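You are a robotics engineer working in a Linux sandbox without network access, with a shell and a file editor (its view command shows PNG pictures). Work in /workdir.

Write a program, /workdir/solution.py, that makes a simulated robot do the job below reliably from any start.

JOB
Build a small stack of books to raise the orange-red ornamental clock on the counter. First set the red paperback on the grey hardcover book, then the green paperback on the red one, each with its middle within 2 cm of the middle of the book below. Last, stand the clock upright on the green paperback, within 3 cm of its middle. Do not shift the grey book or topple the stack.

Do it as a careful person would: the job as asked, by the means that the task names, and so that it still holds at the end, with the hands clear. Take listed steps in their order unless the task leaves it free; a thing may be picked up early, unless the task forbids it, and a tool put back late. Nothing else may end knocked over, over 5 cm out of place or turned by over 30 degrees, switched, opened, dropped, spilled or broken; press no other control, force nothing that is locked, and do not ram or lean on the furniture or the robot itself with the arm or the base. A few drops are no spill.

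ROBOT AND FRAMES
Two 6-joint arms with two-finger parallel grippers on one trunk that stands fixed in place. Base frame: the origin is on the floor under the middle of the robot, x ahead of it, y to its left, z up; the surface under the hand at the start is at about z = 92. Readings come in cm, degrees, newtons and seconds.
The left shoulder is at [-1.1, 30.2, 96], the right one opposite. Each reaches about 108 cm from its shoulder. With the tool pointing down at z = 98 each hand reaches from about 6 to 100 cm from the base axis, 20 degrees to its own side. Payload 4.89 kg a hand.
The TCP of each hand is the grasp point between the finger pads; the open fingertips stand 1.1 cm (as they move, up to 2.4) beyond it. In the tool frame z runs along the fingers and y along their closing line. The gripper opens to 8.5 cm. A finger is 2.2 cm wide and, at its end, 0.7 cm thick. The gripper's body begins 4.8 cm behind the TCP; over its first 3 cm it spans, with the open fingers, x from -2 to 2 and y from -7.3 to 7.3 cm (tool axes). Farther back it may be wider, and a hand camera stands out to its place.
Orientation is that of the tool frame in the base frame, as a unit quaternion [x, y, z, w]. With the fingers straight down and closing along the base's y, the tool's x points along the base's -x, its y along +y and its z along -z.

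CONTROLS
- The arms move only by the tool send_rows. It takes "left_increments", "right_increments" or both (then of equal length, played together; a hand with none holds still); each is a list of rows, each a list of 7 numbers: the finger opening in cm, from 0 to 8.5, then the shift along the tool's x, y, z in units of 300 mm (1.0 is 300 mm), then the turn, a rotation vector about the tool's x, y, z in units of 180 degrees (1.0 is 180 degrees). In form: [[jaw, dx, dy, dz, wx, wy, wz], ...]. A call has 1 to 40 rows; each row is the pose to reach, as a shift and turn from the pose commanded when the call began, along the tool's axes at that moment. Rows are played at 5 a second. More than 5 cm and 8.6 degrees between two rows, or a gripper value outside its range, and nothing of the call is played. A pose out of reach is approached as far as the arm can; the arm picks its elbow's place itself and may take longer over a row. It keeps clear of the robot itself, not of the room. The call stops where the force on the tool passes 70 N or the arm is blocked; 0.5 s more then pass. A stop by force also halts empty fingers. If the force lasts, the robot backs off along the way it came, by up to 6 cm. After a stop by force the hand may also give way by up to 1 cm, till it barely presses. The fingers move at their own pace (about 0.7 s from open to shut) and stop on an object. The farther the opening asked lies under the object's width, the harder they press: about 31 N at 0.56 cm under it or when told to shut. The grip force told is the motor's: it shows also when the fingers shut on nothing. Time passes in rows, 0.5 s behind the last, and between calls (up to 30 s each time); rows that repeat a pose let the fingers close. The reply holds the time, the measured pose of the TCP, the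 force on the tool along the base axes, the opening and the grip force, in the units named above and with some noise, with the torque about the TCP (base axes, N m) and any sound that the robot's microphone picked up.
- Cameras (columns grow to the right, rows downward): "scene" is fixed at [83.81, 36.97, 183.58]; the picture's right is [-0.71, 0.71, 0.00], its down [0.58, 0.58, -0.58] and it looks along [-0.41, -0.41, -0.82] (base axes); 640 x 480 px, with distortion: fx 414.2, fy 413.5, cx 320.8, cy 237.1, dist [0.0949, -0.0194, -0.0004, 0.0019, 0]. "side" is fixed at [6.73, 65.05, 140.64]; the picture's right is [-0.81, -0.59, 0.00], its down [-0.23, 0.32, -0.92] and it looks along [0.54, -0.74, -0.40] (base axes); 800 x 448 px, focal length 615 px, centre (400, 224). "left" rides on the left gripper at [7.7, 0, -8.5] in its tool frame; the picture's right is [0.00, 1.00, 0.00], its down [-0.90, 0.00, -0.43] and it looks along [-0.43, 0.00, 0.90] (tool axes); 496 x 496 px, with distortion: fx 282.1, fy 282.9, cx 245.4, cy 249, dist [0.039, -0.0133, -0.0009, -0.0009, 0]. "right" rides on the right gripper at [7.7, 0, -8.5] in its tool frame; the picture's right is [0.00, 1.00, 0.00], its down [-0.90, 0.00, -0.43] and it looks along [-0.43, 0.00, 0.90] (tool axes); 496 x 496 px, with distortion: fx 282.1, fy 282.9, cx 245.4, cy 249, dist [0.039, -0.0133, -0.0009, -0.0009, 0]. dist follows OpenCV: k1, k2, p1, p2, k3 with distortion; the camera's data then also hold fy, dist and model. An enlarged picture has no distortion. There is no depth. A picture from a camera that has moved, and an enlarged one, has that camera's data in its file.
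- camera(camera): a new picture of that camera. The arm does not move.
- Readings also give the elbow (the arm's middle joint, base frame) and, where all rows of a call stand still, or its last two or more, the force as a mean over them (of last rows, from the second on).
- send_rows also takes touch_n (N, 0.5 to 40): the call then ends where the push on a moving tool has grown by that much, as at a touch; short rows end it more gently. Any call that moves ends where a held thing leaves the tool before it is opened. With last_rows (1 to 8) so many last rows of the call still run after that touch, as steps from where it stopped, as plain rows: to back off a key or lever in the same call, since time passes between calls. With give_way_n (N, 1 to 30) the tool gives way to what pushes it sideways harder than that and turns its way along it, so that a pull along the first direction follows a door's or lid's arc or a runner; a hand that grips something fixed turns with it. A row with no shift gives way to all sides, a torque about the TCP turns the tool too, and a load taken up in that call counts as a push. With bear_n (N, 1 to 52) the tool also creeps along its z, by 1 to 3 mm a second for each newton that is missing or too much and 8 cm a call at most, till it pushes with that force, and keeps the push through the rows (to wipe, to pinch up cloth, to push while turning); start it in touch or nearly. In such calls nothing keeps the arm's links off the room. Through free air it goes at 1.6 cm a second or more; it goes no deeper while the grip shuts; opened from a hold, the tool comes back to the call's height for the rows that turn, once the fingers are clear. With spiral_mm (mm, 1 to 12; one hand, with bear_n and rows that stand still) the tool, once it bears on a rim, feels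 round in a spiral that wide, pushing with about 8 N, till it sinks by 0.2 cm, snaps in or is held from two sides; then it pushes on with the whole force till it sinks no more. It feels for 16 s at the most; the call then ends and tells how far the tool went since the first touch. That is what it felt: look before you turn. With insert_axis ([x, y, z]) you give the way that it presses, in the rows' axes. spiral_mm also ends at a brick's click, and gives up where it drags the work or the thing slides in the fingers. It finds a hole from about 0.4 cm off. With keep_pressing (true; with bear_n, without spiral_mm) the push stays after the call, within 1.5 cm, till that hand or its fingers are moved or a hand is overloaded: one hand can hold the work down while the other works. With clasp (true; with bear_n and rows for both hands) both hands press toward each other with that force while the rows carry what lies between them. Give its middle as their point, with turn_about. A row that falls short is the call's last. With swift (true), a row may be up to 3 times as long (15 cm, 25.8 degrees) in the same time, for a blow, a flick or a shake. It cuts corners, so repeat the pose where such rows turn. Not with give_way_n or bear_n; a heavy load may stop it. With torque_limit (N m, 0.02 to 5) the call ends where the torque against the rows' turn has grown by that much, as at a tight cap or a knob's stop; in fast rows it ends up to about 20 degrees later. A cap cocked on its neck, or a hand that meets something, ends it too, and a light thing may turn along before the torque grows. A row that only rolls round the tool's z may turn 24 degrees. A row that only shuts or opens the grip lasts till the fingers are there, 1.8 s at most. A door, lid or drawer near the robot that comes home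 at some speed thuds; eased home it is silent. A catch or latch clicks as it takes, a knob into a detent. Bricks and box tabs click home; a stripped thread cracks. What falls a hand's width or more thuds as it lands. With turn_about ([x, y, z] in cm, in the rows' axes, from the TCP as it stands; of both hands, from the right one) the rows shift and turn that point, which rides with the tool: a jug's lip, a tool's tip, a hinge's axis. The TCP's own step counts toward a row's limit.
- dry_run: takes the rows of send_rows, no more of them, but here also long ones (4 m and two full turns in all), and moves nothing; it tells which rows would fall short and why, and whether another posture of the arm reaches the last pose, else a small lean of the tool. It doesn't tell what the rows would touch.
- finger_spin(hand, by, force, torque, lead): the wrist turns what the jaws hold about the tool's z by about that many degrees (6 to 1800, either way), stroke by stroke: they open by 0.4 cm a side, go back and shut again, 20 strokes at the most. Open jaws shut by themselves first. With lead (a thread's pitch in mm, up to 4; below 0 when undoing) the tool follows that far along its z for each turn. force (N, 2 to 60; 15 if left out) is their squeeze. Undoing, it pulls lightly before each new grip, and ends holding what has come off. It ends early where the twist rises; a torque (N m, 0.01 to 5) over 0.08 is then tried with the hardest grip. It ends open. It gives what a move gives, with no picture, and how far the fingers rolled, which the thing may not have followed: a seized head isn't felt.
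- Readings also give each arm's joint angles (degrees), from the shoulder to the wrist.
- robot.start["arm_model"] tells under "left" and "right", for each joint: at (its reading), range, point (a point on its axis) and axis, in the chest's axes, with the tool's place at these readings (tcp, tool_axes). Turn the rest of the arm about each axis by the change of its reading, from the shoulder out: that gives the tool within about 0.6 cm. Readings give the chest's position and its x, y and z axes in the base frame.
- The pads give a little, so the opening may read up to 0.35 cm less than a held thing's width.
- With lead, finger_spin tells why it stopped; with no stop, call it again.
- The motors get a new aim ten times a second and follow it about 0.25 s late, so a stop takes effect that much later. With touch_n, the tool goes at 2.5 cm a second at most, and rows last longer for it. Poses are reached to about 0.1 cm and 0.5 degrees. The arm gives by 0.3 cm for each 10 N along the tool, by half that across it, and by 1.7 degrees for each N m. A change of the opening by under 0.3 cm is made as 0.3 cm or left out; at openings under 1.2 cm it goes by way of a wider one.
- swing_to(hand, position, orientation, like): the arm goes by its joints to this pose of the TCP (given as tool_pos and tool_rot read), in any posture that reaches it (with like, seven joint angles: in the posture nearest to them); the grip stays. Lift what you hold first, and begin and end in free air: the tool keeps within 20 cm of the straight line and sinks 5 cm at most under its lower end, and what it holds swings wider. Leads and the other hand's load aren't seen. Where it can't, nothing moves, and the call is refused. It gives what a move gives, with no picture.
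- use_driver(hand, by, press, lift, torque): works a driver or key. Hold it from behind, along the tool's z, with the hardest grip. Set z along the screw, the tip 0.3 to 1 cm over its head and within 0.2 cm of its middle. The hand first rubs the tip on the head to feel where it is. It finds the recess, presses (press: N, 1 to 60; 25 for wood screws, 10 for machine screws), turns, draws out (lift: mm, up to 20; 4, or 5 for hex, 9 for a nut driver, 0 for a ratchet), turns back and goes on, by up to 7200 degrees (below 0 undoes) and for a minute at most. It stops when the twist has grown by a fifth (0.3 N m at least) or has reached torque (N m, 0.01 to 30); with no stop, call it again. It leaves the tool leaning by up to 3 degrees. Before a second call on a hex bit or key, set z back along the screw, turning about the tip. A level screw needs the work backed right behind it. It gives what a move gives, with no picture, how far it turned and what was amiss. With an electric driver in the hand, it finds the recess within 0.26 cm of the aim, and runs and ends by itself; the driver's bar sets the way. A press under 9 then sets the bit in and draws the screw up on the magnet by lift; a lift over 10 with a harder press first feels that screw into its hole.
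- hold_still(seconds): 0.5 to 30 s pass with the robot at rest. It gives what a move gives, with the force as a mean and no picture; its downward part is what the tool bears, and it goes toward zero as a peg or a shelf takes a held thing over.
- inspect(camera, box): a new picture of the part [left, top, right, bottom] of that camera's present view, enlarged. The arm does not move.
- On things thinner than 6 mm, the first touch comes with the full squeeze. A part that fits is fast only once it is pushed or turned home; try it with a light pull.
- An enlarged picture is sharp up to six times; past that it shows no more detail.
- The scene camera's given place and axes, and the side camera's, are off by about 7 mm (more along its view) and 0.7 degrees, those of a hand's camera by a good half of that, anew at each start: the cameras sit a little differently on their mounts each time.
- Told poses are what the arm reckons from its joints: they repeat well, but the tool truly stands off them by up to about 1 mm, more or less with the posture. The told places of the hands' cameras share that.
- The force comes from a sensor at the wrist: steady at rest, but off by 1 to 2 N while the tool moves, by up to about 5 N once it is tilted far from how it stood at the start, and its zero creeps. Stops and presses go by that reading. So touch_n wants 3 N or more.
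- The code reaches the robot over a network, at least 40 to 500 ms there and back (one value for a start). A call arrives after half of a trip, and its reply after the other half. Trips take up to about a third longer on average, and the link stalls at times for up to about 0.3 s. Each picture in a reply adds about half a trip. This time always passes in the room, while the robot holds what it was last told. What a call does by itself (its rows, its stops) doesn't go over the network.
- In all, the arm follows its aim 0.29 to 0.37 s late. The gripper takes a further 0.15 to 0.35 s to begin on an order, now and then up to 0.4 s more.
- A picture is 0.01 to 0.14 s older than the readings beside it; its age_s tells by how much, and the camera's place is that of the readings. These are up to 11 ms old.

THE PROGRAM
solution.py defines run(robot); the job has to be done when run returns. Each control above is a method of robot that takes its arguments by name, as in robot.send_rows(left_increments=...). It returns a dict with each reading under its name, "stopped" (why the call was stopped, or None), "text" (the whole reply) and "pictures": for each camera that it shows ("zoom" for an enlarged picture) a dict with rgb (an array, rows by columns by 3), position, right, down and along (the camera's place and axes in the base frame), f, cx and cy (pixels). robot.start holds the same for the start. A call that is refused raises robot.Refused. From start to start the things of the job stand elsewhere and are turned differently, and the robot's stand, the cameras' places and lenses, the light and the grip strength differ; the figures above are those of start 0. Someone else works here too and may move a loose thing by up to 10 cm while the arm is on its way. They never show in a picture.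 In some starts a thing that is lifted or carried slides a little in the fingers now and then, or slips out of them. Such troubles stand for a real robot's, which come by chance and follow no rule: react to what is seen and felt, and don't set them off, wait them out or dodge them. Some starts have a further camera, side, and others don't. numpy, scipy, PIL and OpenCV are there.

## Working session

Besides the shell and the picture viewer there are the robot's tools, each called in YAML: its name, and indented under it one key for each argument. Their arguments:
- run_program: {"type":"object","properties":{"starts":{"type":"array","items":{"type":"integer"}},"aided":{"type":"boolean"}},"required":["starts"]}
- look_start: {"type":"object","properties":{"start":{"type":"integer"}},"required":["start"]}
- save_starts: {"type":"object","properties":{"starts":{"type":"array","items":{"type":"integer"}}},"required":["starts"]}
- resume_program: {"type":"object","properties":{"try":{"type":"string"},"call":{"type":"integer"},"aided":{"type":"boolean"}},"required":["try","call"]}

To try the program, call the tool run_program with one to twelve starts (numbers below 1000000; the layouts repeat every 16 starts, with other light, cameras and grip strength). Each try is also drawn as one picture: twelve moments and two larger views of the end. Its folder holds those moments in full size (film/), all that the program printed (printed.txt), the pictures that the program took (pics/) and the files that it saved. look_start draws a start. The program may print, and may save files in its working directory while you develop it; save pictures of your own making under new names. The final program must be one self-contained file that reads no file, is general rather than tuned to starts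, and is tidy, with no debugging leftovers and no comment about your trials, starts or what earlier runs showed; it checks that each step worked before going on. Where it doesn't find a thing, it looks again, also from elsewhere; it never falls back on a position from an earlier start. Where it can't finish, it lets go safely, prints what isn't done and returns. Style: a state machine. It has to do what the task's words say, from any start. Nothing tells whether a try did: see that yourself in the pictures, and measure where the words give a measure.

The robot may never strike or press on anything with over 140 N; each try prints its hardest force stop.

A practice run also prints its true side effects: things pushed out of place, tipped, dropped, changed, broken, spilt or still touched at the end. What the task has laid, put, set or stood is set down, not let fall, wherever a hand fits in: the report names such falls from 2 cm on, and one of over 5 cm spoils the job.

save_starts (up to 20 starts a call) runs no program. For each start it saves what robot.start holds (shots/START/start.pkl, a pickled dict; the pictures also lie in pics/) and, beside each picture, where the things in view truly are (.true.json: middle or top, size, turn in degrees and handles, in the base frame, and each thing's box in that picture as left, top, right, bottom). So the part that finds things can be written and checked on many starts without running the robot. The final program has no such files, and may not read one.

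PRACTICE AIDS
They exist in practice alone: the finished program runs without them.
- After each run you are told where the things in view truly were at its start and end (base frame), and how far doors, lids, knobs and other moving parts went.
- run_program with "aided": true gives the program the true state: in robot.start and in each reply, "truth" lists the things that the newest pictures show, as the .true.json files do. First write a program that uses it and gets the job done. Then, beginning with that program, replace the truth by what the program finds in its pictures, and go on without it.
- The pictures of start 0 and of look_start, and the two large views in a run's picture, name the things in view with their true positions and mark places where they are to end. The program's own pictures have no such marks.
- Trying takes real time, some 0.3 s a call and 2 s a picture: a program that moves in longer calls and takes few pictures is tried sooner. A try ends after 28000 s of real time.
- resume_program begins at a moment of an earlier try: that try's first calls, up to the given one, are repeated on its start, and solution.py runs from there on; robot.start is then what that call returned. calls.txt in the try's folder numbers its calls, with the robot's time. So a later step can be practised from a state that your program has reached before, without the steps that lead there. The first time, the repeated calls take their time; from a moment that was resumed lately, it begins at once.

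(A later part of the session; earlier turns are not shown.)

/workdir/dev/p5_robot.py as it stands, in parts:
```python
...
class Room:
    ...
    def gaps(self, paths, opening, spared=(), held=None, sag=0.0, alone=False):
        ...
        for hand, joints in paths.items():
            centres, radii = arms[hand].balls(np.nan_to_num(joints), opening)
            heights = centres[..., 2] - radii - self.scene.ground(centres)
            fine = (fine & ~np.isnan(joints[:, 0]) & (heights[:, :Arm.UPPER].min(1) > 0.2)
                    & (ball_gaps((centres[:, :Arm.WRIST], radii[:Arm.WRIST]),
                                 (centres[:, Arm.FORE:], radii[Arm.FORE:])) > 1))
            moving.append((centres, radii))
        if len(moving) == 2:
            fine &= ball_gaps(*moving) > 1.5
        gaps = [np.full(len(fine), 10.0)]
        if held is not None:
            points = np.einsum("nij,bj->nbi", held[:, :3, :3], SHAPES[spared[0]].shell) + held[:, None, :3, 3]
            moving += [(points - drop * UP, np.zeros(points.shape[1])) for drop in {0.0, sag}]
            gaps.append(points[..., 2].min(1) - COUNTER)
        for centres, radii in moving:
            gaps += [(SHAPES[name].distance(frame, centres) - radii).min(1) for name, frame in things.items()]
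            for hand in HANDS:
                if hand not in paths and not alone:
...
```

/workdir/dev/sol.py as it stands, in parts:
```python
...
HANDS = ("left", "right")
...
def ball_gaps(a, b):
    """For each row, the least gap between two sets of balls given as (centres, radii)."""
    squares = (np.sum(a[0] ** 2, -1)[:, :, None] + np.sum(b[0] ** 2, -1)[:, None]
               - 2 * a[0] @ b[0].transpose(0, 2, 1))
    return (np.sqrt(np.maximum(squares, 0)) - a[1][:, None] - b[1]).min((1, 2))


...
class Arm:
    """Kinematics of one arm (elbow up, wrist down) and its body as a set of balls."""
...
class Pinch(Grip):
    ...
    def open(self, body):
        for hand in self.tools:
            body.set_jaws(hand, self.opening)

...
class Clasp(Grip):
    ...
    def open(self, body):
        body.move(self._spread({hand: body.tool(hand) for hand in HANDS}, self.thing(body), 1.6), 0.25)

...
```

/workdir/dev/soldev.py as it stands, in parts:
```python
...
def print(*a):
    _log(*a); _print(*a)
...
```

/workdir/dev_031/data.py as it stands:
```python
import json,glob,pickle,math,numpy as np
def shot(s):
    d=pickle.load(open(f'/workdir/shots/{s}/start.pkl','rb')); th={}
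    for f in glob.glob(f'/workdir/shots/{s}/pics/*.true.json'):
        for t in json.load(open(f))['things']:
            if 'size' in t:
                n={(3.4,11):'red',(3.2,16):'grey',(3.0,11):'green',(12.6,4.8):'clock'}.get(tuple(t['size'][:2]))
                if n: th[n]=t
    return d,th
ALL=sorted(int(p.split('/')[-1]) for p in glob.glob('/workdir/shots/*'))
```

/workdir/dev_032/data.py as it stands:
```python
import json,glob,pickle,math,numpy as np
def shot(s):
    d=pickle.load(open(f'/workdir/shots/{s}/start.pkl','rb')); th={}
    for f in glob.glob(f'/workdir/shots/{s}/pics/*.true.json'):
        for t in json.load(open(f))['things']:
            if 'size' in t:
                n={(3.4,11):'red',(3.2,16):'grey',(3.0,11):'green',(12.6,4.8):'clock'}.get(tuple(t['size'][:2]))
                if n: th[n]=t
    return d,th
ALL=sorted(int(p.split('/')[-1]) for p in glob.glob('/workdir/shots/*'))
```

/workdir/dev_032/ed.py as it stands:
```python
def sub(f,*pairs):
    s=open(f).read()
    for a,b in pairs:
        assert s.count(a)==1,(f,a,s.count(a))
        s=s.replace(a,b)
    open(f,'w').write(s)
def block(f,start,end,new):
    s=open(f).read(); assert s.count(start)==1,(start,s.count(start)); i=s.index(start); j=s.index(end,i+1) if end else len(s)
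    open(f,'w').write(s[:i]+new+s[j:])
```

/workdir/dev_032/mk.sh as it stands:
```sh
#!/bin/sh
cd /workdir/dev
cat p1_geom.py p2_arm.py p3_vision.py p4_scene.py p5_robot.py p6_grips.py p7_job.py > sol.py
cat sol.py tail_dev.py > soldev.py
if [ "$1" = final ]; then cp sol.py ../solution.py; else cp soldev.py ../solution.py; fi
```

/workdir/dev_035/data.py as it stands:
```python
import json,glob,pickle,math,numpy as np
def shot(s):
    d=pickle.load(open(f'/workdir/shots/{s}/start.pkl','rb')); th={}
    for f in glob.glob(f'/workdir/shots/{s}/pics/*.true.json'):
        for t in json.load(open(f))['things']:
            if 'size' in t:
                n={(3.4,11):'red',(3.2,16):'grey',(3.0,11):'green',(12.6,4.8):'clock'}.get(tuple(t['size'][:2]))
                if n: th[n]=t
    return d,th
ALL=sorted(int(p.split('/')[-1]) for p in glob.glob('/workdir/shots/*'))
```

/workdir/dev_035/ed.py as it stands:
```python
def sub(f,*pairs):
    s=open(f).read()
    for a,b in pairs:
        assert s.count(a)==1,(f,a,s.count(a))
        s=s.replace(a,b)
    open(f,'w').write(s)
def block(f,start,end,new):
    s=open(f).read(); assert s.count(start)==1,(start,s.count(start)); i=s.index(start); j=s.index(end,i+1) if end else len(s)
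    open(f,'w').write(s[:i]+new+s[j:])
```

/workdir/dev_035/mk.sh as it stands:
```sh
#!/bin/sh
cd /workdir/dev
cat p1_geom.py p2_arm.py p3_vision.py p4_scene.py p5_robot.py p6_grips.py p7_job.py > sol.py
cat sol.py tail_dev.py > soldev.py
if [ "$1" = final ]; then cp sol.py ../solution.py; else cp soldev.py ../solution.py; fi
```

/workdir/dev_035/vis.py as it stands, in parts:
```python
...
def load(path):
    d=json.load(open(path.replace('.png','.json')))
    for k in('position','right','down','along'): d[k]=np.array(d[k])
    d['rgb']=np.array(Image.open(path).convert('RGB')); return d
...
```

```bash
cd /workdir/dev; grep -n '#60\|#61\|#55\|#89' ../runs/036*1/log.txt | cut -c1-600; cat tail_dev.py; grep -l 'out of reach' ../runs/03*/log.txt
```

```text
56:  #55 t105.3 rows 17 r[53.12, 13.27, 101.04] F[-1.2, 1.0, 1.2] w8.51  
59:  #60 t108.5 rows 1 l[75.76, 13.48, 101.16] F[0.5, 0.1, 0.1] w8.51 r[53.13, 13.25, 101.04] F[-1.1, 0.6, 1.4] w8.51  ['right hand out of reach, approached as far as the arm can: row 1 (row 1: the arm would meet the other arm; short by 0.3 cm and 0.0 degrees)']
60:  #61 t109.8 rows 15 l[75.72, 13.49, 100.24] F[-0.3, 0.0, 0.2] w8.51 r[53.13, 13.27, 100.75] F[-1.4, 1.0, 1.1] w8.51  ['right hand out of reach, approached as far as the arm can: row 2 (row 2: the arm would meet the other arm; short by 0.7 cm and 0.0 degrees)']
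88:  #89 t150.4 rows 1 l[75.68, 13.49, 101.16] F[0.2, -0.5, 0.0] w8.51 r[52.91, 13.61, 100.97] F[-0.8, 1.1, 1.2] w8.51  


import time as _time
_LOG = []
def _log(*a):
    open('log.txt', 'a').write(' '.join(map(str, a)) + '\n')
_print = print
def print(*a):
    _log(*a); _print(*a)
_TRUTH = {}
def _truth(r):
    t = r.get('truth') or []
    for x in t:
        if 'size' in x:
            n = {(3.4,11):'red',(3.2,16):'grey',(3.0,11):'green',(12.6,4.8):'clock'}.get(tuple(x['size'][:2]))
            if n: _TRUTH[n] = x
class _Spy:
    def __init__(s, robot):
        s._r = robot; s.start = robot.start; s.Refused = robot.Refused; s.n = 0; _TRUTH.clear(); _truth(robot.start)
    def __getattr__(s, k):
        f = getattr(s._r, k)
        def g(**a):
            r = f(**a); s.n += 1; _truth(r)
            if k != 'camera':
                hs = [h for h in HANDS if h + '_increments' in a]
                ex = [l for l in r['text'].split('\n') if l and not l.startswith(('left_', 'right_', 'left joints', 'right joints', 't:', 'chest', 'stopped'))]
                _log(f"  #{s.n} t{r['t']} rows {len(a[hs[0] + '_increments']) if hs else ''}", *(f"{h[0]}{r[h + '_tool_pos']} F{r[h + '_force']} w{r[h + '_grip_width']}" for h in hs), (r['stopped'] or '')[:110], ex or '')
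            return r
        return g
_FITS = {}
_fit0 = Fit.__init__
def _fit(s, name, *a, **k):
    _fit0(s, name, *a, **k); _FITS[id(s.frame)] = s
Fit.__init__ = _fit
_acc0 = Scene._accept
_ACC = {}
def _acc(s, name, fit):
    _ACC[name] = fit; _acc0(s, name, fit)
Scene._accept = _acc
_see0 = Job._see
def _see(s, views):
    import pickle, copy
    s._k = getattr(s, '_k', -1) + 1
    pickle.dump(dict(frames=dict(s.scene.frames), doubts=dict(s.scene.doubts), held=s.name if s.holding else None, truth=dict(_TRUTH),
        grip=s.grip and (type(s.grip).__name__, dict(s.grip.tools), s.grip.across), thing=s.grip.thing(s.body) if s.holding else None,
        balls=[np.concatenate(p) for p in zip(*map(s.body.balls, HANDS))]), open(f'see{s._k}.pkl', 'wb'))
    t0 = _time.process_time(); _FITS.clear(); _ACC.clear(); _see0(s, views); out = []
    for n in SHAPES:
        F = s.scene.frames.get(n)
        if F is None: out.append(f'{n} MISSING best {max([f.quality for f in _FITS.values() if f.shape is SHAPES[n]], default=0):.2f}'); continue
        f = _ACC.get(n) or _FITS.get(id(F)); q = f'q{f.quality:.2f}/{f.seen:.0f} d{f.doubt:.2f}' if f else 'kept(%s)' % ','.join(f'{f.quality:.2f}/{f.seen:.0f}' for f in _FITS.values() if f.shape is SHAPES[n])
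        e = ' e(%.1f %.1f %.1f)' % tuple(F[:3, 3] - _TRUTH[n]['centre']) if n in _TRUTH else ''
        out.append('%s (%.1f %.1f %.1f) s%.0f %s%s' % (n, *F[:3, 3], slant(F), q, e))
    _log(f'  see{s._k} #{s.body.robot.n} {_time.process_time() - t0:.1f}s', ' | '.join(out))
    if s.holding: _log('     in hand', *(np.round(t[:3, 3], 1) for t in s.grip.tools.values()), *(np.round(t[:3, 2], 2) for t in s.grip.tools.values()))
Job._see = _see
def _wrap(n):
    f = getattr(Job, n)
    def g(s):
        t0 = _time.process_time(); _log(n.upper(), s.name); r = f(s)
        if n == 'choose' and r == State.APPROACH:
            _log('   plan %.1fs' % (_time.process_time() - t0), s.name, s.below, type(s.grip).__name__, list(s.grip.tools), 'cost', s.grip.cost, s.way_up and s.way_up[1:], *(np.round(t[:3, 2], 2) for t in s.grip.at(s.scene.frames[s.name]).values()))
        return r
    setattr(Job, n, g)
for _s in State: _wrap(_s.name.lower())
def run(robot):
    Job(_Spy(robot)).run()
../runs/036_start1/log.txt
```

```bash
cd /workdir/dev; cat > x7.py <<'E'
import pickle,glob,re,numpy as np
from sol import *
from data import shot
def gaps(run,s):
    d,_=shot(s); arms={h:Arm(h,d) for h in HANDS}; out=[]
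    for f in sorted(glob.glob(f'/workdir/runs/{run}/see*.pkl'),key=lambda f:int(re.findall(r'see(\d+)',f)[0])):
        st=pickle.load(open(f,'rb')); c,r=st['balls']; n=len(r)//2
        if st['grip'] and st['grip'][0]=='Clasp':
            out.append((re.findall(r'see(\d+)',f)[0],round(float(ball_gaps((c[None,:n],r[:n]),(c[None,n:],r[n:]))[0]),1)))
    return out
print(gaps('036_start1',1)); print(gaps('036_start9',9))
m=[]
for r in glob.glob('/workdir/runs/03[1-5]*'):
    g=gaps(r.split('/')[-1],0)
    if g: m.append(min(x[1] for x in g))
print(sorted(m))
E
python3 x7.py; sed -n 54,60p ../runs/036*1/log.txt | cut -c1-60
```

```text
[('9', 2.3), ('10', 2.2), ('11', 34.9), ('12', 38.8), ('13', 36.5), ('14', 2.3), ('15', 6.7), ('16', 6.8), ('17', 36.4)]
[('9', 5.5), ('10', 2.8), ('11', 2.8), ('12', 33.6)]
[2.1, 2.2, 2.3, 2.3, 2.3, 2.3, 2.3, 2.4, 2.4, 2.4, 2.4, 2.4, 2.4, 2.4, 2.4, 2.4, 2.4, 2.4, 2.5, 2.5, 2.5, 2.5, 2.5, 2.5, 2.5, 2.5, 2.5, 2.5, 2.5, 2.5, 2.6, 2.6, 2.6, 2.6, 2.6, 2.6, 2.6, 3.0, 3.8, 4.5, 4.6, 4.6, 4.8, 4.8]
APPROACH green
  #54 t100.9 rows 23 l[75.76, 13.47, 101.24] F[0.1, -0.4, 0.
  #55 t105.3 rows 17 r[53.12, 13.27, 101.04] F[-1.2, 1.0, 1.
  see9 #59 0.1s green (64.5 13.5 93.5) s0 q0.95/155 d0.34 e(
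GRASP green
  #60 t108.5 rows 1 l[75.76, 13.48, 101.16] F[0.5, 0.1, 0.1]
  #61 t109.8 rows 15 l[75.72, 13.49, 100.24] F[-0.3, 0.0, 0.
```

```bash
cd /workdir/dev; cat > x7.py <<'E'
import pickle,glob,re,numpy as np,collections
from sol import *
def gaps(run):
    out=[]
    for f in sorted(glob.glob(f'/workdir/runs/{run}/see*.pkl'),key=lambda f:int(re.findall(r'see(\d+)',f)[0])):
        st=pickle.load(open(f,'rb')); c,r=st['balls']; n=len(r)//2
        if st['grip'] and st['grip'][0]=='Clasp':
            D=np.linalg.norm(c[:n,None]-c[None,n:],axis=-1)-r[:n,None]-r[None,n:]
            i,j=np.unravel_index(D.argmin(),D.shape); E=D.copy(); E[:21,:21]=99; k,l=np.unravel_index(E.argmin(),E.shape)
            if D.min()<10: out.append((re.findall(r'see(\d+)',f)[0],round(float(D.min()),1),int(i),int(j),round(float(E.min()),1),int(k),int(l)))
    return out
print(gaps('036_start1')); print(gaps('036_start9'))
C=collections.Counter()
for r in glob.glob('/workdir/runs/03[1-5]*'):
    g=gaps(r.split('/')[-1])
    if g: x=min(g,key=lambda x:x[1]); C[x[1:4]]+=1; y=min(g,key=lambda x:x[4]); C['arm',round(y[4]),y[5],y[6]]+=1
for k in sorted(C,key=str): print(k,C[k])
E
python3 x7.py
```

```text
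[('9', 2.3, 43, 24, 2.3, 43, 24), ('10', 2.2, 43, 24, 2.2, 43, 24), ('14', 2.3, 43, 24, 2.3, 43, 24), ('15', 6.7, 19, 19, 12.0, 27, 19), ('16', 6.8, 19, 19, 12.1, 27, 19)]
[('9', 5.5, 19, 19, 12.3, 19, 21), ('10', 2.8, 19, 19, 9.4, 19, 21), ('11', 2.8, 19, 19, 9.5, 19, 21)]
('arm', 10, 19, 21) 35
('arm', 12, 19, 21) 2
('arm', 12, 21, 19) 2
('arm', 2, 43, 26) 1
('arm', 4, 43, 24) 1
('arm', 5, 43, 24) 1
('arm', 6, 24, 43) 1
('arm', 9, 19, 21) 1
(2.1, 19, 19) 1
(2.2, 43, 26) 1
(2.3, 19, 19) 5
(2.4, 19, 19) 11
(2.5, 19, 19) 12
(2.6, 19, 19) 7
(3.0, 19, 19) 1
(3.8, 43, 24) 1
(4.5, 19, 19) 1
(4.6, 19, 19) 2
(4.8, 19, 19) 2
```

```bash
cd /workdir/dev; cat > x6.py <<'E'
from ed import *
sub('p5_robot.py',("""            fine &= ball_gaps(*moving) > 1.5
""","""            limbs = [(centres[:, Arm.WRIST:], radii[Arm.WRIST:]) for centres, radii in moving]
            fine &= (ball_gaps(*moving) > 1.5) & (ball_gaps(*limbs) > 3.2)
"""))
E
python3 x6.py && ./mk.sh && awk 'length>120' p*.py; timeout 570 python3 mc.py 0 150 | cut -c1-330
```

```text
14 2 clock {'at': array([ 62., -33., 101.]), 'grey': array([49., -4.])} CHOOSE: no grip on the red paperback is in reach and clear
56 5 clock {'at': array([ 98., -27., 101.]), 'grey': array([49.,  1.])} CHOOSE: no grip on the clock is in reach and clear
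74 2 clock {'at': array([ 62., -31., 101.]), 'grey': array([49., -4.])} CHOOSE: no grip on the red paperback is in reach and clear
[(('clock', 'fail'), 3), (('clock', 'ok'), 22), (('flat', 'ok'), 42), (('flat', 'slide'), 8), (('green', 'ok'), 24), (('green', 'slide'), 1), (('grey', 'ok'), 24), (('grey', 'slide'), 1), (('red', 'ok'), 25)]
```

```bash
cd /workdir/dev; ./mk.sh final; cmp sol.py ../solution.py && tail -5 ../solution.py; python3 -m pyflakes ../solution.py 2>&1 | head; grep -nE 'open\(|pickle|truth|import ' ../solution.py; cp -r /workdir/dev /workdir/dev_037; cat p3_vision.py
```

```text
                self.body.move({hand: next((goal for goal in goals if arm.follow(goal) is not None), goals[0])}, 1.0)


def run(robot):
    Job(robot).run()
python3.13: No module named pyflakes
11:import enum
12:import itertools
13:import math
15:import cv2
16:import numpy as np
17:from scipy.spatial.transform import Rotation
1191:    def open(self, body):
1302:    def open(self, body):
1401:        self.grip.open(body)
1835:            self.grip.open(self.body)


# -------------------------------------------------------------------------------------- shapes

class Shape:
    """A slab: x runs along its height, y along its width and z through its thickness."""

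    def __init__(self, size, tint, faces, spacing, tiers=None):
        """tiers: height and width of the boxes on its foot that enclose it, if not just one."""
        self.half = np.array(size) / 2
        self.boxes = [np.array([height, width, size[2]]) / 2 for height, width in tiers or [size[:2]]]
        self.tint = tint
        self.faces = [np.array(corners, float) for corners, _ in faces]
        self.tinted = np.array([tinted for _, tinted in faces])
        spans = np.array([np.cross(f, np.roll(f, -1, 0)).sum(0) / 2 for f in self.faces])
        self.areas, self.normals = np.linalg.norm(spans, axis=1), unit(spans)
        self.middles = np.array([f.mean(0) for f in self.faces])
        self.vertices = np.concatenate(self.faces)
        self.ends = np.cumsum([0] + [len(f) for f in self.faces])
        self.corners = self.half * np.array(list(itertools.product((-1, 1), repeat=3)))
        lattice = np.array(list(itertools.product(*(np.linspace(-1, 1, 2 + int(h / 1.3)) for h in self.half))))
        self.shell = self.half * lattice[np.abs(lattice).max(1) == 1]
        points, runs, owners = [], [], []
        for index, face in enumerate(self.faces):
            for a, b in zip(face, np.roll(face, -1, 0)):
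                count = max(1, round(np.linalg.norm(b - a) / spacing))
                points += [a + (b - a) * (i + 0.5) / count for i in range(count)]
                runs += [(b - a) / count] * count
                owners += [index] * count
        self.points, self.runs, self.owners = np.array(points), np.array(runs), np.array(owners)
        self.on_face = self.points + 0.6 * unit(np.cross(self.normals[owners], self.runs))
        self.on_next_face = self.points - 0.6 * self.normals[owners]

    def distance(self, frame, points):
        """Signed distance of points from the shape."""
        return np.min([box_distance(moved(frame, (box[0] - self.half[0]) * frame[:3, 0]), box, points)
                       for box in self.boxes], 0)

    def bottom(self, frame):
        return to_base(frame, self.corners)[:, 2].min()

    def top(self, frame):
        return to_base(frame, self.corners)[:, 2].max()


def prism(outline, back, front):
    """Front, back and side faces over a counter-clockwise outline."""
    sides = [[(*a, back), (*b, back), (*b, front), (*a, front)]
             for a, b in zip(outline, outline[1:] + outline[:1])]
    return [[(*p, front) for p in outline], [(*p, back) for p in outline[::-1]]] + sides


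def paperback_shape(size, tint):
    """The covers, the spine (at -y) and the tail (at -x) carry the tint, the other edges do not."""
    x, y, z = np.array(size) / 2
    faces = prism([(-x, -y), (x, -y), (x, y), (-x, y)], -z, z)
    return Shape(size, tint, [(f, i not in (3, 4)) for i, f in enumerate(faces)], 1.8)


def hardcover_shape():
    """It has no tint.  Its spine (at -y) is rounded off, and a groove runs along the cover beside it."""
    x, y, z, groove, spine = 11.75, 8.0, 1.6, -6.6, -7.45
    faces = prism([(-x, spine), (x, spine), (x, y), (-x, y)], -z, z)
    strip = [(-x, spine, z), (x, spine, z), (x, groove, z), (-x, groove, z)]
    return Shape((2 * x, 2 * y, 2 * z), None, [(f, False) for f in faces + [strip]], 2.6)


def clock_shape():
    """The scalloped case with its white dial, which faces +z."""
    side = [(17.3, 1.3), (17.0, 2.4), (15.5, 3.5), (14.6, 4.7), (13.1, 5.0), (12.0, 5.8), (10.9, 5.4),
            (9.8, 5.8), (8.5, 5.0), (7.1, 4.8), (6.4, 3.8), (4.7, 3.9), (4.0, 6.0), (1.8, 5.4),
            (0.0, 6.0), (0.0, 3.2), (0.8, 1.9)]
    outline = [(18.2, 0.0)] + side + [(height, -width) for height, width in side[::-1]]
    faces = prism([(height - 9.3, width) for height, width in outline], -2.0, 1.9)
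    dial = [(1.65 + 3.6 * cos(a), 3.6 * sin(a), 2.2) for a in range(0, 360, 20)]
    return Shape((18.6, 12.6, 4.8), "orange", [(f, True) for f in faces] + [(dial, False)], 2.2,
                 [(12.8, 12.6), (15.2, 10.0), (17.0, 7.0), (18.6, 3.6)])


SHAPES = {"green": paperback_shape((17.5, 11.0, 3.0), "green"),
          "red": paperback_shape((17.5, 11.0, 3.4), "red"),
          "clock": clock_shape(),
          "grey": hardcover_shape()}
PAPERBACKS = ("red", "green")


# -------------------------------------------------------------------------------------- seeing

class Mount:
    """How a camera sits: by how many pixels its pictures are off, and the error (cm, radians) that is left."""

    def __init__(self, on_hand):
        self.fixed, self.shift = not on_hand, np.zeros(2)
        self.error = (0.35, 0.006) if on_hand else (0.8, 0.014)

    def learn(self, shift):
        self.shift, self.error = shift, (0.45, 0.005)


class View:
    """One picture with its camera, its colour maps and the robot's body as it stood."""

    def __init__(self, picture, mount, balls):
        self.mount, self.shift, self.error = mount, mount.shift, mount.error
        self.place = np.array(picture["position"], float)
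        self.axes = np.column_stack([picture["right"], picture["down"], picture["along"]])
        self.focal = np.array([picture["f"], picture.get("fy", picture["f"])], float)
        self.centre = np.array([picture["cx"], picture["cy"]]) + self.shift
        self.dist = np.array(picture.get("dist", np.zeros(5)), float)
        centres, radii = balls
        outside = np.linalg.norm(centres - self.place, axis=1) > radii + 0.3
        self.balls, self.radii = centres[outside] - self.place, radii[outside]
        rgb = cv2.GaussianBlur(np.asarray(picture["rgb"], np.float32)[..., :3], (0, 0), 0.8)
        self.size = np.array(rgb.shape[1::-1])
        log = np.log(rgb + 8)
        cast = (log - log[..., 1:2])[::4, ::4]
        neutral = (np.abs(cast).max(-1) < 0.2) & (rgb[::4, ::4, 1] > 70)
        if neutral.any():
            log -= np.median(cast[neutral], 0)
        red, green, blue = cv2.split(log)
        self.tones = cv2.merge([green, 1.5 * (red - green), 1.5 * (blue - green)])
        warmth = red - np.maximum(green, blue) - 0.1
        self.tints = {"orange": np.clip(warmth / 0.45, 0, 1),
                      "red": np.clip((warmth - 1.5 * np.maximum(green - blue - 0.2, 0)) / 0.45, 0, 1),
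                      "green": np.clip((np.minimum(green - red, 2 * (green - blue)) - 0.08) / 0.3, 0, 1)}
        chroma = np.abs(np.exp(red) - np.exp(green)) + 1
        share = 1.1 * chroma / cv2.dilate(chroma, np.ones((7, 7)))
        self.tints = {name: np.minimum(tint, share) for name, tint in self.tints.items()}

    def project(self, points):
        local = (points - self.place) @ self.axes
        flat = np.clip(local[..., :2] / np.maximum(local[..., 2:], 0.1), -1.6, 1.6)
        x, y = flat[..., 0], flat[..., 1]
        k1, k2, p1, p2, k3 = self.dist
        r = x * x + y * y
        scale = 1 + r * (k1 + r * (k2 + r * k3))
        bent = np.stack([x * scale + 2 * p1 * x * y + p2 * (r + 2 * x * x),
                         y * scale + p1 * (r + 2 * y * y) + 2 * p2 * x * y], -1)
        return bent * self.focal + self.centre

    def ray(self, pixel):
        matrix = np.array([[self.focal[0], 0, self.centre[0]], [0, self.focal[1], self.centre[1]], [0, 0, 1]])
        x, y = cv2.undistortPoints(np.array([[pixel]], float), matrix, self.dist)[0, 0]
        return unit(self.axes @ [x, y, 1])

    def scale(self, point):
        """Pixels to the cm at a point."""
        return self.focal[0] / max((point - self.place) @ self.axes[:, 2], 5.0)

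    def doubt(self, point):
        """How far, in cm at a point, the camera's mounting may put it off."""
        return math.hypot(self.error[0], self.error[1] * np.linalg.norm(point - self.place))

    def sees(self, points, others):
        """Which points are in the picture and hidden neither by the robot nor by the other things."""
        pixels = self.project(points)
        rays = points - self.place
        seen = np.all((pixels > 3) & (pixels < self.size - 4), -1) & (rays @ self.axes[:, 2] > 2)
        length = np.linalg.norm(rays, axis=1, keepdims=True)
        along = (rays / length) @ self.balls.T
        miss = np.sum(self.balls ** 2, 1) - along ** 2
        seen &= ~np.any((along > 0) & (along < length + 0.5) & (miss < (self.radii + 0.35) ** 2), 1)
        return seen & ~self.hidden(points, others, 0.8)

    def hidden(self, points, others, depth):
        """Which points lie at least depth behind the surface of one of the other things."""
        rays, result = points - self.place, np.zeros(len(points), bool)
        for name, frame in others.items():
            origin, local = to_frame(frame, self.place), rays @ frame[:3, :3] + 1e-9
            a, b = (-SHAPES[name].half - origin) / local, (SHAPES[name].half - origin) / local
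            enter, leave = np.minimum(a, b).max(1), np.maximum(a, b).min(1)
            result |= (enter < leave) & (enter > 0) & (enter < 1 - depth / np.linalg.norm(rays, axis=1))
        return result


def sample(image, pixels):
    flat = pixels.reshape(len(pixels), -1, 2).astype(np.float32)
    values = cv2.remap(image, flat[..., 0], flat[..., 1], cv2.INTER_LINEAR, borderMode=cv2.BORDER_REPLICATE)
    return values.reshape(pixels.shape[:-1] + image.shape[2:])


def outline(shape, frame, view, others):
    """Where a view should show edges of a shape.

    Gives their points, pixels, runs and normals in the picture, and whether each is a border
    of the tint; the normal then points out of the tinted area.
    """
    eye = to_frame(frame, view.place)
    facing = np.sum(shape.normals * (eye - shape.middles), 1) > 0
    vertices = view.project(to_base(frame, shape.vertices))
    origin = np.maximum(vertices.min(0), 0) - 5
    extent = np.minimum(vertices.max(0), view.size) + 5 - origin
    if extent.min() < 12:
        return None
    labels = np.zeros((2 * extent[::-1]).astype(int), np.uint8)
    drawn = np.round(32 * (vertices - origin)).astype(np.int32)
    for i in np.flatnonzero(facing):
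        cv2.fillPoly(labels, [drawn[shape.ends[i]:shape.ends[i + 1]]], 1 if shape.tinted[i] else int(i) + 2, shift=4)
    chosen = facing[shape.owners]
    points = to_base(frame, shape.points[chosen])
    pixels = view.project(points)
    runs = view.project(points + shape.runs[chosen] @ frame[:3, :3].T / 2) - pixels
    normals = unit(runs[:, ::-1] * [1, -1])
    sides = []
    for step in (-1.5, 1.5):
        cell = np.clip(np.round(2 * (pixels + step * normals - origin)).astype(int), 0,
                       np.array(labels.shape[::-1]) - 1)
        sides.append(labels[cell[:, 1], cell[:, 0]])
    border = (sides[0] == 1) != (sides[1] == 1)
    normals[sides[1] == 1] *= -1
    beside = to_base(frame, np.concatenate([shape.on_face[chosen], shape.on_next_face[chosen]]))
    face_hidden, next_hidden = np.split(view.hidden(beside, others, -0.05), 2)
    border &= shape.tinted[shape.owners[chosen]] | ~next_hidden
    keep = (sides[0] != sides[1]) & (np.linalg.norm(runs, axis=1) > 0.5) & view.sees(points, others) & ~face_hidden
    if keep.sum() < 4:
        return None
    return points[keep], pixels[keep], runs[keep], normals[keep], border[keep]


def edge_strength(shape, view, pixels, runs, normals, border, steps):
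    """Strength, from 0 to 1, of the expected kind of edge at each step along the normals."""
    along = np.linspace(-0.8, 0.8, 5)[:, None] * runs[:, None, None]
    middle = pixels[:, None, None] + steps[:, None, None] * normals[:, None, None] + along
    across = max(1.0, steps[1] - steps[0]) * normals[:, None, None]
    change = sample(view.tones, middle + across) - sample(view.tones, middle - across)
    contrast = np.linalg.norm(change.mean(2), axis=-1)
    strength = contrast / (contrast + 0.06)
    if shape.tint:
        tint = view.tints[shape.tint]
        fall = (sample(tint, middle - across) - sample(tint, middle + across)).mean(2)
        strength = np.where(border[:, None], np.maximum(fall, 0) / (np.abs(fall) + 0.25), strength)
    return strength


def find_edges(shape, view, edges, shift, reach):
    """Offset in pixels and strength of the best edge within reach pixels of each expected one."""
    _, pixels, runs, normals, border = edges
    steps = np.linspace(-reach, reach, 2 * min(math.ceil(reach), 14) + 1)
    strength = edge_strength(shape, view, pixels + shift, runs, normals, border, steps)
    inner = strength[:, 1:-1]
    peaks = inner * (inner >= strength[:, :-2]) * (inner >= strength[:, 2:])
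    best = np.argmax(peaks * np.exp(-0.7 * (steps[1:-1] / reach) ** 2), 1)
    rows = np.arange(len(best))
    before, at, after = (strength[rows, best + i] for i in range(3))
    nudge = np.clip((after - before) / np.maximum(2 * (2 * at - before - after), 1e-6), -0.5, 0.5)
    return steps[best + 1] + nudge * (steps[1] - steps[0]), peaks[rows, best]


class Fit:
    """A shape's pose fitted to the edges in some views, and how well it agrees with them."""

    RESTING = (50, 50, 1e-3, 1e-3, 1e-3, 200)
    STILL = (0.3, 0.3, 1e-3, 1e-3, 1e-3, 2)
    FREE = (50, 50, 20, 40, 40, 200)
    HELD = (2, 2, 0.1, 1, 1, 15)
    LOOSE = (3, 3, 0.2, 8, 8, 20)

    def __init__(self, name, frame, views, others, reach=2.5, freedom=RESTING, joint=None):
        """freedom: how far, in cm and degrees, the pose may move along and about the axes of joint."""
        self.shape, self.frame, self.views, self.others = SHAPES[name], frame, views, others
        self.joint = pose(frame[:3, 3], np.eye(3)) if joint is None else joint
        self.spread = np.array(freedom, float) * np.repeat([1, math.pi / 180], 3)
        self.change, self.doubt = np.zeros(6 + 3 * len(views)), 10.0
        while reach > 0.5:
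            self._improve(reach)
            reach *= 0.65
        self._improve(0.5)
        self._improve(0.4)
        self._judge()

    def _edges(self):
        """For each view of the shape: its part of change, and the pixels by which that moves the edges."""
        middle = self.frame[:3, 3]
        for i, view in enumerate(self.views):
            edges = outline(self.shape, self.frame, view, self.others)
            if edges:
                warp = np.tile(np.eye(2, 3), (len(edges[1]), 1, 1))
                warp[..., 2] = (edges[1] - view.project(middle)) / view.focal
                yield slice(6 + 3 * i, 9 + 3 * i), view.scale(middle) * warp, view, view.scale(middle), edges

    def _improve(self, reach):
        """One robust least-squares step on the pose and on a small shift of each camera."""
        middle, basis = self.frame[:3, 3], self.joint[:3, :3]
        pivot = to_base(self.joint, self.change[:3])
        prior = np.concatenate([self.spread] + [[view.doubt(middle)] * 3 for view in self.views]) ** -2
        slopes, offsets, weights, widths = [], [], [], []
        for shift, warp, view, scale, edges in self._edges():
            points, pixels, _, normals, border = edges
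            span = max(3.0, scale * math.hypot(reach, view.doubt(middle) * min(reach, 2.0)))
            offset, strength = find_edges(self.shape, view, edges, warp @ self.change[shift], span)
            push = np.stack([np.sum((view.project(points + 0.01 * a) - pixels) * normals, 1) * 100
                             for a in np.eye(3)], 1)
            slope = np.zeros((len(points), len(prior)))
            slope[:, :3] = push @ basis
            slope[:, 3:6] = np.cross(points - pivot, push) @ basis
            slope[:, shift] = np.einsum("ni,nij->nj", normals, warp)
            noise = math.hypot(1.0, 0.12 * scale)
            trust = np.where(border | (self.shape.tint is None), 1.0, 0.4 if reach < 1.2 else 0.05)
            slopes.append(slope)
            offsets.append(offset)
            weights.append(trust * strength ** 2 / noise ** 2)
            widths.append(np.full(len(points), max(noise, 0.3 * span)))
        if not slopes:
            return
        slopes, offsets, weights, widths = map(np.concatenate, (slopes, offsets, weights, widths))
        weight = weights
        for _ in range(4):
            spread = np.linalg.inv(slopes.T @ (weight[:, None] * slopes) + np.diag(prior))
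            step = spread @ (slopes.T @ (weight * offsets) - prior * self.change)
            weight = weights / (1 + ((offsets - slopes @ step) / widths) ** 2) ** 2
        self.change += step
        self.doubt = math.sqrt(spread[0, 0] + spread[1, 1])
        rotation = Rotation.from_rotvec(basis @ step[3:6]).as_matrix()
        self.frame = moved(turned(self.frame, rotation, pivot), basis @ step[:3])

    def _judge(self):
        """seen: the length of outline in view; quality and merit: how much of it the pictures bear out."""
        hits = self.seen = 0.0
        for shift, warp, view, scale, edges in self._edges():
            _, pixels, runs, normals, border = edges
            slack = math.hypot(1.2, 0.15 * scale)
            offset, strength = find_edges(self.shape, view, edges, warp @ self.change[shift], 3 * slack)
            found = np.clip(strength / 0.45, 0, 1) * np.exp(-0.5 * (offset / slack) ** 4)
            if self.shape.tint:
                inside = pixels + warp @ self.change[shift] - 2 * slack * normals
                tint = sample(view.tints[self.shape.tint], inside[:, None])[:, 0]
                found *= np.where(border, np.clip(2.5 * tint, 0, 1), 1)
            length = 2 * np.linalg.norm(runs, axis=1) / scale
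            length *= np.where(border | (self.shape.tint is None), 1.0, 0.25)
            astray = np.linalg.norm(self.change[shift]) / view.doubt(self.frame[:3, 3])
            hits += found @ length / (1 + (astray / 4) ** 6)
            self.seen += length.sum()
        self.quality = hits / (self.seen + 4)
        self.merit = hits / (self.seen + 30)
        self.score = 2 * hits - self.seen
        self.doubt /= max(self.quality, 0.1) ** 2

    def calibrate(self):
        """If the pose is beyond doubt, learn from it how far the pictures of the fixed cameras are off."""
        if self.shape.tint and self.quality > 0.8 and self.doubt < 0.75:
            for shift, _, view, scale, (*_, border) in self._edges():
                if view.mount.fixed and border.sum() > 20:
                    view.mount.learn(view.shift + scale * self.change[shift][:2])


def resting_poses(name):
    """The ways a thing can rest on a level top, at the origin."""
    ways = [axes(AHEAD, -LEFT)] + [turn(AHEAD, roll) for roll in (0, 90, 180, 270)]
    return [pose(UP * (np.abs(way[2]) @ SHAPES[name].half), way) for way in ways]


def blobs(view, tint):
    """Ray and solid angle of each patch of a tint, largest first."""
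    mask = cv2.morphologyEx((view.tints[tint] > 0.7).astype(np.uint8), cv2.MORPH_OPEN, np.ones((3, 3)))
    count, _, stats, middles = cv2.connectedComponentsWithStats(mask)
    order = sorted(range(1, count), key=lambda i: -stats[i, cv2.CC_STAT_AREA])[:6]
    return [(view.ray(middles[i]), stats[i, cv2.CC_STAT_AREA] / view.focal.prod()) for i in order]


def rough_match(shape, frame, view, others):
    """How well a shape covers a patch of its tint in one view, without fitting."""
    edges = outline(shape, frame, view, others)
    if not edges:
        return 0.0
    _, pixels, runs, normals, border = edges
    scale = view.scale(frame[:3, 3])
    probes = pixels[:, None] + scale * np.array([-1.2, -0.5, 0.7, 1.6])[:, None] * normals[:, None]
    length = border * 2 * np.linalg.norm(runs, axis=1) / scale
    return float(length @ (sample(view.tints[shape.tint], probes) @ [0.5, 0.5, -0.5, -0.5]) / (length.sum() + 10))


def tinted_guesses(name, views, others, floor, count=7):
    """The poses on a top at the height floor that best explain the patches of a thing's tint."""
    shape, guesses = SHAPES[name], []
    ways = [turned(way, turn(UP, yaw), way[:3, 3]) for way in resting_poses(name) for yaw in range(0, 360, 20)]
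    for view in views:
        for ray, size in blobs(view, shape.tint):
            distance = (floor + 5 - view.place[2]) / min(ray[2], -1e-3)
            spot = view.place + distance * ray
            if not (12 < size * distance ** 2 < 700 and 10 < spot[0] < 120 and abs(spot[1]) < 130):
                continue
            tried = []
            for way in ways:
                shown = shape.areas * shape.tinted * np.maximum(-(shape.normals @ way[:3, :3].T) @ ray, 0)
                if not 0.5 < shown.sum() / (size * distance ** 2) < 3:
                    continue
                middle = to_base(way, shown @ shape.middles / shown.sum()) + floor * UP
                frame = moved(way, floor * UP + view.place + ray * (middle[2] - view.place[2]) / ray[2] - middle)
                tried.append((rough_match(shape, frame, view, others), frame))
            tried.sort(key=lambda guess: -guess[0])
            guesses += [(match + np.mean([rough_match(shape, frame, v, others) for v in views]), frame)
                        for match, frame in tried[:8]]
    chosen = []
    for _, frame in sorted(guesses, key=lambda guess: -guess[0]):
        if all(d > 4 or a > 25 for d, a in (apart(frame, other) for other in chosen)):
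            chosen.append(frame)
    return chosen[:count]


def plain_guesses(name, views, others, floor, count=5):
    """The poses of a lying book whose top rectangle shows best in the pictures, seen from above."""
    half, cell = SHAPES[name].half, 0.5
    xs, ys = np.arange(5, 125, cell), np.arange(-80, 80, cell)
    grid = np.stack(np.broadcast_arrays(xs[:, None], ys, floor + 2 * half[2]), -1)
    layers = []
    for view in views:
        coarse = grid[::2, ::2]
        seen = view.sees(coarse.reshape(-1, 3), others).reshape(coarse.shape[:2])
        seen = cv2.erode(cv2.resize(seen.astype(np.float32), grid.shape[1::-1]), np.ones((5, 5)))
        top = cv2.GaussianBlur(sample(view.tones[..., 0].copy(), view.project(grid)), (0, 0), 0.7)
        layers.append((np.gradient(top), seen))
    cover = sum(seen for _, seen in layers)
    yaws, ridges = np.arange(0, 180, 5), []
    for yaw in yaws:
        kernel = np.zeros((11, 11), np.float32)
        for t in np.linspace(-5, 5, 21):
            kernel[round(5 + t * cos(yaw)), round(5 + t * sin(yaw))] += 1 / 21
        total = 0.1
        for (dx, dy), seen in layers:
            contrast = np.abs(cv2.filter2D((dy * cos(yaw) - dx * sin(yaw)).astype(np.float32), -1, kernel))
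            total = total + seen * cv2.dilate(contrast / (contrast + 0.025), np.ones((3, 3)))
        ridges.append(total / (cover + 0.5))
    pad, scores = 40, []

    def stripe(ridge, along, across, length, offset):
        cells = np.round((np.linspace(-1, 1, 9)[:, None] * length * along + offset * across) / cell).astype(int) + pad
        return np.mean([ridge[i:i + len(xs) - 2 * pad, j:j + len(ys) - 2 * pad] for i, j in cells], 0)

    for i, yaw in enumerate(yaws):
        u, v = np.array([cos(yaw), sin(yaw)]), np.array([-sin(yaw), cos(yaw)])
        sides = [stripe(ridge, a, b, length - 2, sign * offset) - stripe(ridge, a, b, length - 4, sign * (offset - 4))
                 for ridge, a, b, length, offset in ((ridges[i], u, v, half[0], half[1]),
                                                     (ridges[(i + 18) % 36], v, u, half[1], half[0]))
                 for sign in (-1, 1)]
        scores.append(np.mean(sides, 0) + 0.7 * np.min(sides, 0))
    scores, guesses = np.array(scores), []
    for _ in range(count):
        k, i, j = np.unravel_index(np.argmax(scores), scores.shape)
        guesses += [pose([xs[i + pad], ys[j + pad], floor + half[2]], turn(UP, yaws[k] + flip)) for flip in (0, 180)]
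        scores[:, max(i - 3, 0):i + 4, max(j - 3, 0):j + 4] = -1
    return guesses
```

```bash
cd /workdir/dev; cat p4_scene.py
```

```text
# --------------------------------------------------------------------------------------- scene

def slant(frame):
    """How far a thing is from resting squarely on one of its faces."""
    return math.degrees(math.acos(min(1.0, np.abs(frame[2, :3]).max())))


def squared(name, frame, floor):
    """The nearest pose in which a thing rests squarely on a top at the height floor."""
    index = np.abs(frame[2, :3]).argmax()
    upward = frame[:3, index] * np.sign(frame[2, index])
    rotation = turn(np.cross(upward, UP), angle(upward, UP)) @ frame[:3, :3]
    return pose(level(frame[:3, 3]) + (floor + SHAPES[name].half[index]) * UP, rotation)


def lies_flat(frame):
    return abs(frame[2, 2]) > cos(5)


def flipped(name, frame):
    """The other ways round in which a thing fills the same place."""
    flips = {"grey": [UP], "clock": [AHEAD]}.get(name, (AHEAD, LEFT, UP))
    return [frame @ pose(np.zeros(3), turn(axis, 180)) for axis in flips]


class Scene:
    """Where the things are, as far as the pictures tell."""

    SURE, FOUND = 0.75, 0.52

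    def __init__(self):
        self.frames, self.doubts, self.last = {}, {}, {}

    def others(self, *names):
        return {other: frame for other, frame in self.frames.items() if other not in names}

    def missing(self):
        return [name for name in SHAPES if name not in self.frames]

    def awry(self, name):
        """Whether a thing leans, or lies lower than the counter."""
        return slant(self.frames[name]) > 5 or SHAPES[name].bottom(self.frames[name]) < COUNTER - 2

    def ground(self, points):
        """The height of the top under some points: the counter's, but lower round a thing that lies lower."""
        heights = np.full(points.shape[:-1], COUNTER)
        for name, frame in self.frames.items():
            bottom = SHAPES[name].bottom(frame)
            if bottom < COUNTER - 2:
                heights[np.linalg.norm(level(points - frame[:3, 3]), axis=-1) < 35] = bottom
        return heights

    def covers(self, upper, lower):
        """Whether one thing is, at least in part, over another."""
        points = to_base(self.frames[upper], 0.9 * SHAPES[upper].points)
        frame = self.frames[lower]
        sunk = level(points) + frame[2, 3] * UP
        return bool(np.any((SHAPES[lower].distance(frame, sunk) < 0)
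                           & (points[:, 2] > SHAPES[lower].top(frame) - 0.5))) and lies_flat(frame)

    def loads(self, name):
        return [other for other in self.others(name) if self.covers(other, name)]

    def offset(self, name, below):
        """How far a thing's middle is from that of the book it rests on; inf if it does not."""
        if name not in self.frames or below not in self.frames:
            return math.inf
        frame, under = self.frames[name], self.frames[below]
        right_way_up = frame[2, 0] > cos(5) if name == "clock" else lies_flat(frame)
        if not (right_way_up and lies_flat(under)
                and abs(SHAPES[name].bottom(frame) - SHAPES[below].top(under)) < 1):
            return math.inf
        return float(np.linalg.norm(level(frame[:3, 3] - under[:3, 3])))

    def put(self, name, frame, doubt=10.0):
        """Note where a thing should be after the robot has handled it."""
        self.frames[name], self.last[name], self.doubts[name] = frame, frame, doubt

    def check_held(self, name, frame, grip, views):
        """Find a held thing where the hands should have it, or else where it may have slid to."""
        self.put(name, frame, 0.6)
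        others = self.others(name)
        pivot = np.mean([tool[:3, 3] for tool in grip.at(frame).values()], 0)
        joint = pose(pivot, frame[:3, :3] @ axes(grip.across, np.ones(3)))
        fit = Fit(name, frame, views, others, 2.5, Fit.HELD, joint)
        if fit.quality < self.SURE:
            guesses = [moved(turned(frame, turn(joint[:3, 2], spin), pivot), joint[:3, :2] @ shift)
                       for spin in (0, 30, -30) for shift in itertools.product(range(-4, 5, 2), repeat=2)]
            slid = max((Fit(name, guess, views, others, 2.0, Fit.LOOSE, joint) for guess in guesses),
                       key=lambda fit: fit.merit)
            fit = slid if slid.merit > fit.merit + 0.08 else fit
        if fit.quality > self.FOUND:
            self._accept(name, fit)

    def update(self, views, held=None):
        """Follow each thing from where it was, from the top down, and search the counter for missing ones."""
        for name in sorted(self.others(held), key=lambda name: -self.frames[name][2, 3]):
            self._follow(name, views, held)
        while self._find({name: self._floors(name, held) for name in self.missing()}, views):
            pass

    def look_lower(self, views):
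        """Search lower tops for a paperback that does not show on the counter."""
        self._find({name: LOWER_TOPS for name in self.missing() if name in PAPERBACKS}, views)

    def _find(self, floors, views):
        """Take the things that show beyond doubt on their floors, or else the likeliest; tells if there were any."""
        found, missing = {}, self.missing()
        for name in floors:
            fit = self._search(name, views, floors[name])
            if fit and fit.quality > self.SURE and fit.score > 100:
                self._accept(name, fit)
            elif fit and fit.score > 40:
                found[name] = fit
        found = {name: fit for name, fit in found.items() if self._possible(name, fit.frame)}
        if found:
            self._accept(*max(found.items(), key=lambda item: item[1].merit))
        return self.missing() != missing

    def _follow(self, name, views, held):
        """Keep a thing where it was unless the pictures clearly favour another place."""
        frame, loads, others = self.frames[name], self.loads(name), self.others(name)
        fit = followed = Fit(name, frame, views, others, 2.0, Fit.RESTING if slant(frame) < 1 else Fit.FREE)
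        jumped = self._known(name) and apart(fit.frame, frame)[0] > 1.2
        if jumped:
            fit = Fit(name, frame, views, others, 2.0, Fit.STILL)
        misleading = bool(loads) if SHAPES[name].tint else not loads
        if jumped or misleading or fit.quality < self.SURE or self.awry(name):
            lower = SHAPES[name].bottom(frame) < COUNTER - 2
            rival = self._search(name, views, LOWER_TOPS if lower else self._floors(name, held), [followed])
            if rival and self._beats(name, rival, fit):
                fit, jumped = rival, False
                if apart(rival.frame, frame)[0] > 1.5:
                    self.doubts[name] = 10.0
        if fit.quality > self.FOUND and fit.seen > 20:
            if not jumped:
                self._accept(name, fit)
        elif fit.score < -20 and not loads:
            del self.frames[name]

    def _known(self, name):
        return self.doubts[name] < 1.2

    def _rank(self, name, fit):
        """A fit's score, less a handicap for being turned against the last pose."""
        if name not in self.last:
            return fit.score
        return fit.score - (0.3 if self._known(name) else 0.1) * apart(fit.frame, self.last[name])[1]

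    def _beats(self, name, rival, fit):
        """Whether a rival is to replace the fit at the old place.

        A book without a tint shows faintly wherever it is; while it is bare, a small lead counts.
        """
        if self._known(name) and rival.doubt > 1.6 and fit.score > -20:
            return False
        lead, gain = (20, 0.12) if SHAPES[name].tint or self.loads(name) else (12, 0.01)
        return (self._rank(name, rival) > max(fit.score, 0) + lead
                and (rival.quality > fit.quality + gain or rival.score > 2 * fit.score + 30))

    def _accept(self, name, fit):
        """Take a fit; where it agrees with the pose so far, weigh the two by their doubts."""
        frame, doubt = fit.frame, fit.doubt
        if slant(frame) < 0.1:
            fit.calibrate()
        if name in self.frames:
            distance, rotation = apart(self.frames[name], frame)
            if distance < 2.5 * math.hypot(doubt, self.doubts[name]) and rotation < 4 + 5 * doubt:
                share = round(20 * self.doubts[name] ** 3 / (self.doubts[name] ** 3 + doubt ** 3))
                frame = between(self.frames[name], frame, 20)[share - 1] if share else self.frames[name]
                doubt = min(doubt, self.doubts[name])
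        self.put(name, frame, doubt)

    def _floors(self, name, held):
        return [COUNTER] + [SHAPES[other].top(frame) for other, frame in self.others(name).items()
                            if other not in (held, "clock") and name != "grey" and lies_flat(frame)]

    def _possible(self, name, frame):
        """Whether a thing can be there: not inside another, not in the air, and only a paperback off the counter."""
        shape = SHAPES[name]
        if name not in PAPERBACKS and shape.bottom(frame) < COUNTER - 2:
            return False
        points = to_base(frame, np.concatenate([shape.points, 0.6 * shape.points, 0.2 * shape.points]))
        gap = min((SHAPES[key].distance(other, points).min() for key, other in self.others(name).items()),
                  default=math.inf)
        return gap > -1.2 and (shape.bottom(frame) < COUNTER + 1.5 or gap < 1.5)

    def _guesses(self, name, views, floors):
        """Where a thing may be: as the pictures suggest, or a little off its last place, any way up."""
        guess, reach = (tinted_guesses, 3.0) if SHAPES[name].tint else (plain_guesses, 1.2)
        last = self.last.get(name)
        for floor in floors:
            for frame in guess(name, views, self.others(name), floor):
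                if last is None or apart(frame, last)[0] < 30:
                    yield frame, reach
        if last is not None and lies_flat(last):
            for frame, x, y in itertools.product([last, *flipped(name, last)], (0, 3, -3), (0, 3, -3)):
                yield frame @ pose([x, y, 0], np.eye(3)), 1.6

    def _search(self, name, views, floors, fits=()):
        """The best fit of a thing that rests or leans on a top at one of these heights, or None."""
        def rank(fit):
            return self._rank(name, fit)

        others = self.others(name)
        fits = [*fits, *(Fit(name, frame, views, others, reach) for frame, reach in self._guesses(name, views, floors))]
        fits += [Fit(name, frame, views, others) for fit in sorted(fits, key=rank)[-3:] if slant(fit.frame) < 1
                 for frame in flipped(name, fit.frame)]
        best = max((fit for fit in fits if self._possible(name, fit.frame)), key=rank, default=None)
        fits.sort(key=lambda fit: -fit.merit)
        for start in [] if name == "grey" or (best and best.quality > self.SURE) else fits[:4]:
            fit = Fit(name, start.frame, views, others, 3.0, Fit.FREE)
            bottom, lead = SHAPES[name].bottom(fit.frame), 25
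            if slant(fit.frame) < 6:
                floor = bottom if max(floors) < COUNTER else min(floors, key=lambda floor: abs(floor - bottom))
                fit, lead = Fit(name, squared(name, fit.frame, floor), views, others, 1.5), 0
            else:
                tilted = (Fit(name, fit.frame @ pose(np.zeros(3), turn(axis, 18)), views, others, 2.0, Fit.FREE)
                          for axis in (AHEAD, -AHEAD, LEFT, -LEFT))
                fit = max([fit, *tilted], key=rank)
            if self._possible(name, fit.frame) and (not best or rank(fit) > rank(best) + lead):
                best = fit
        return best if best and best.quality > self.FOUND else None
```

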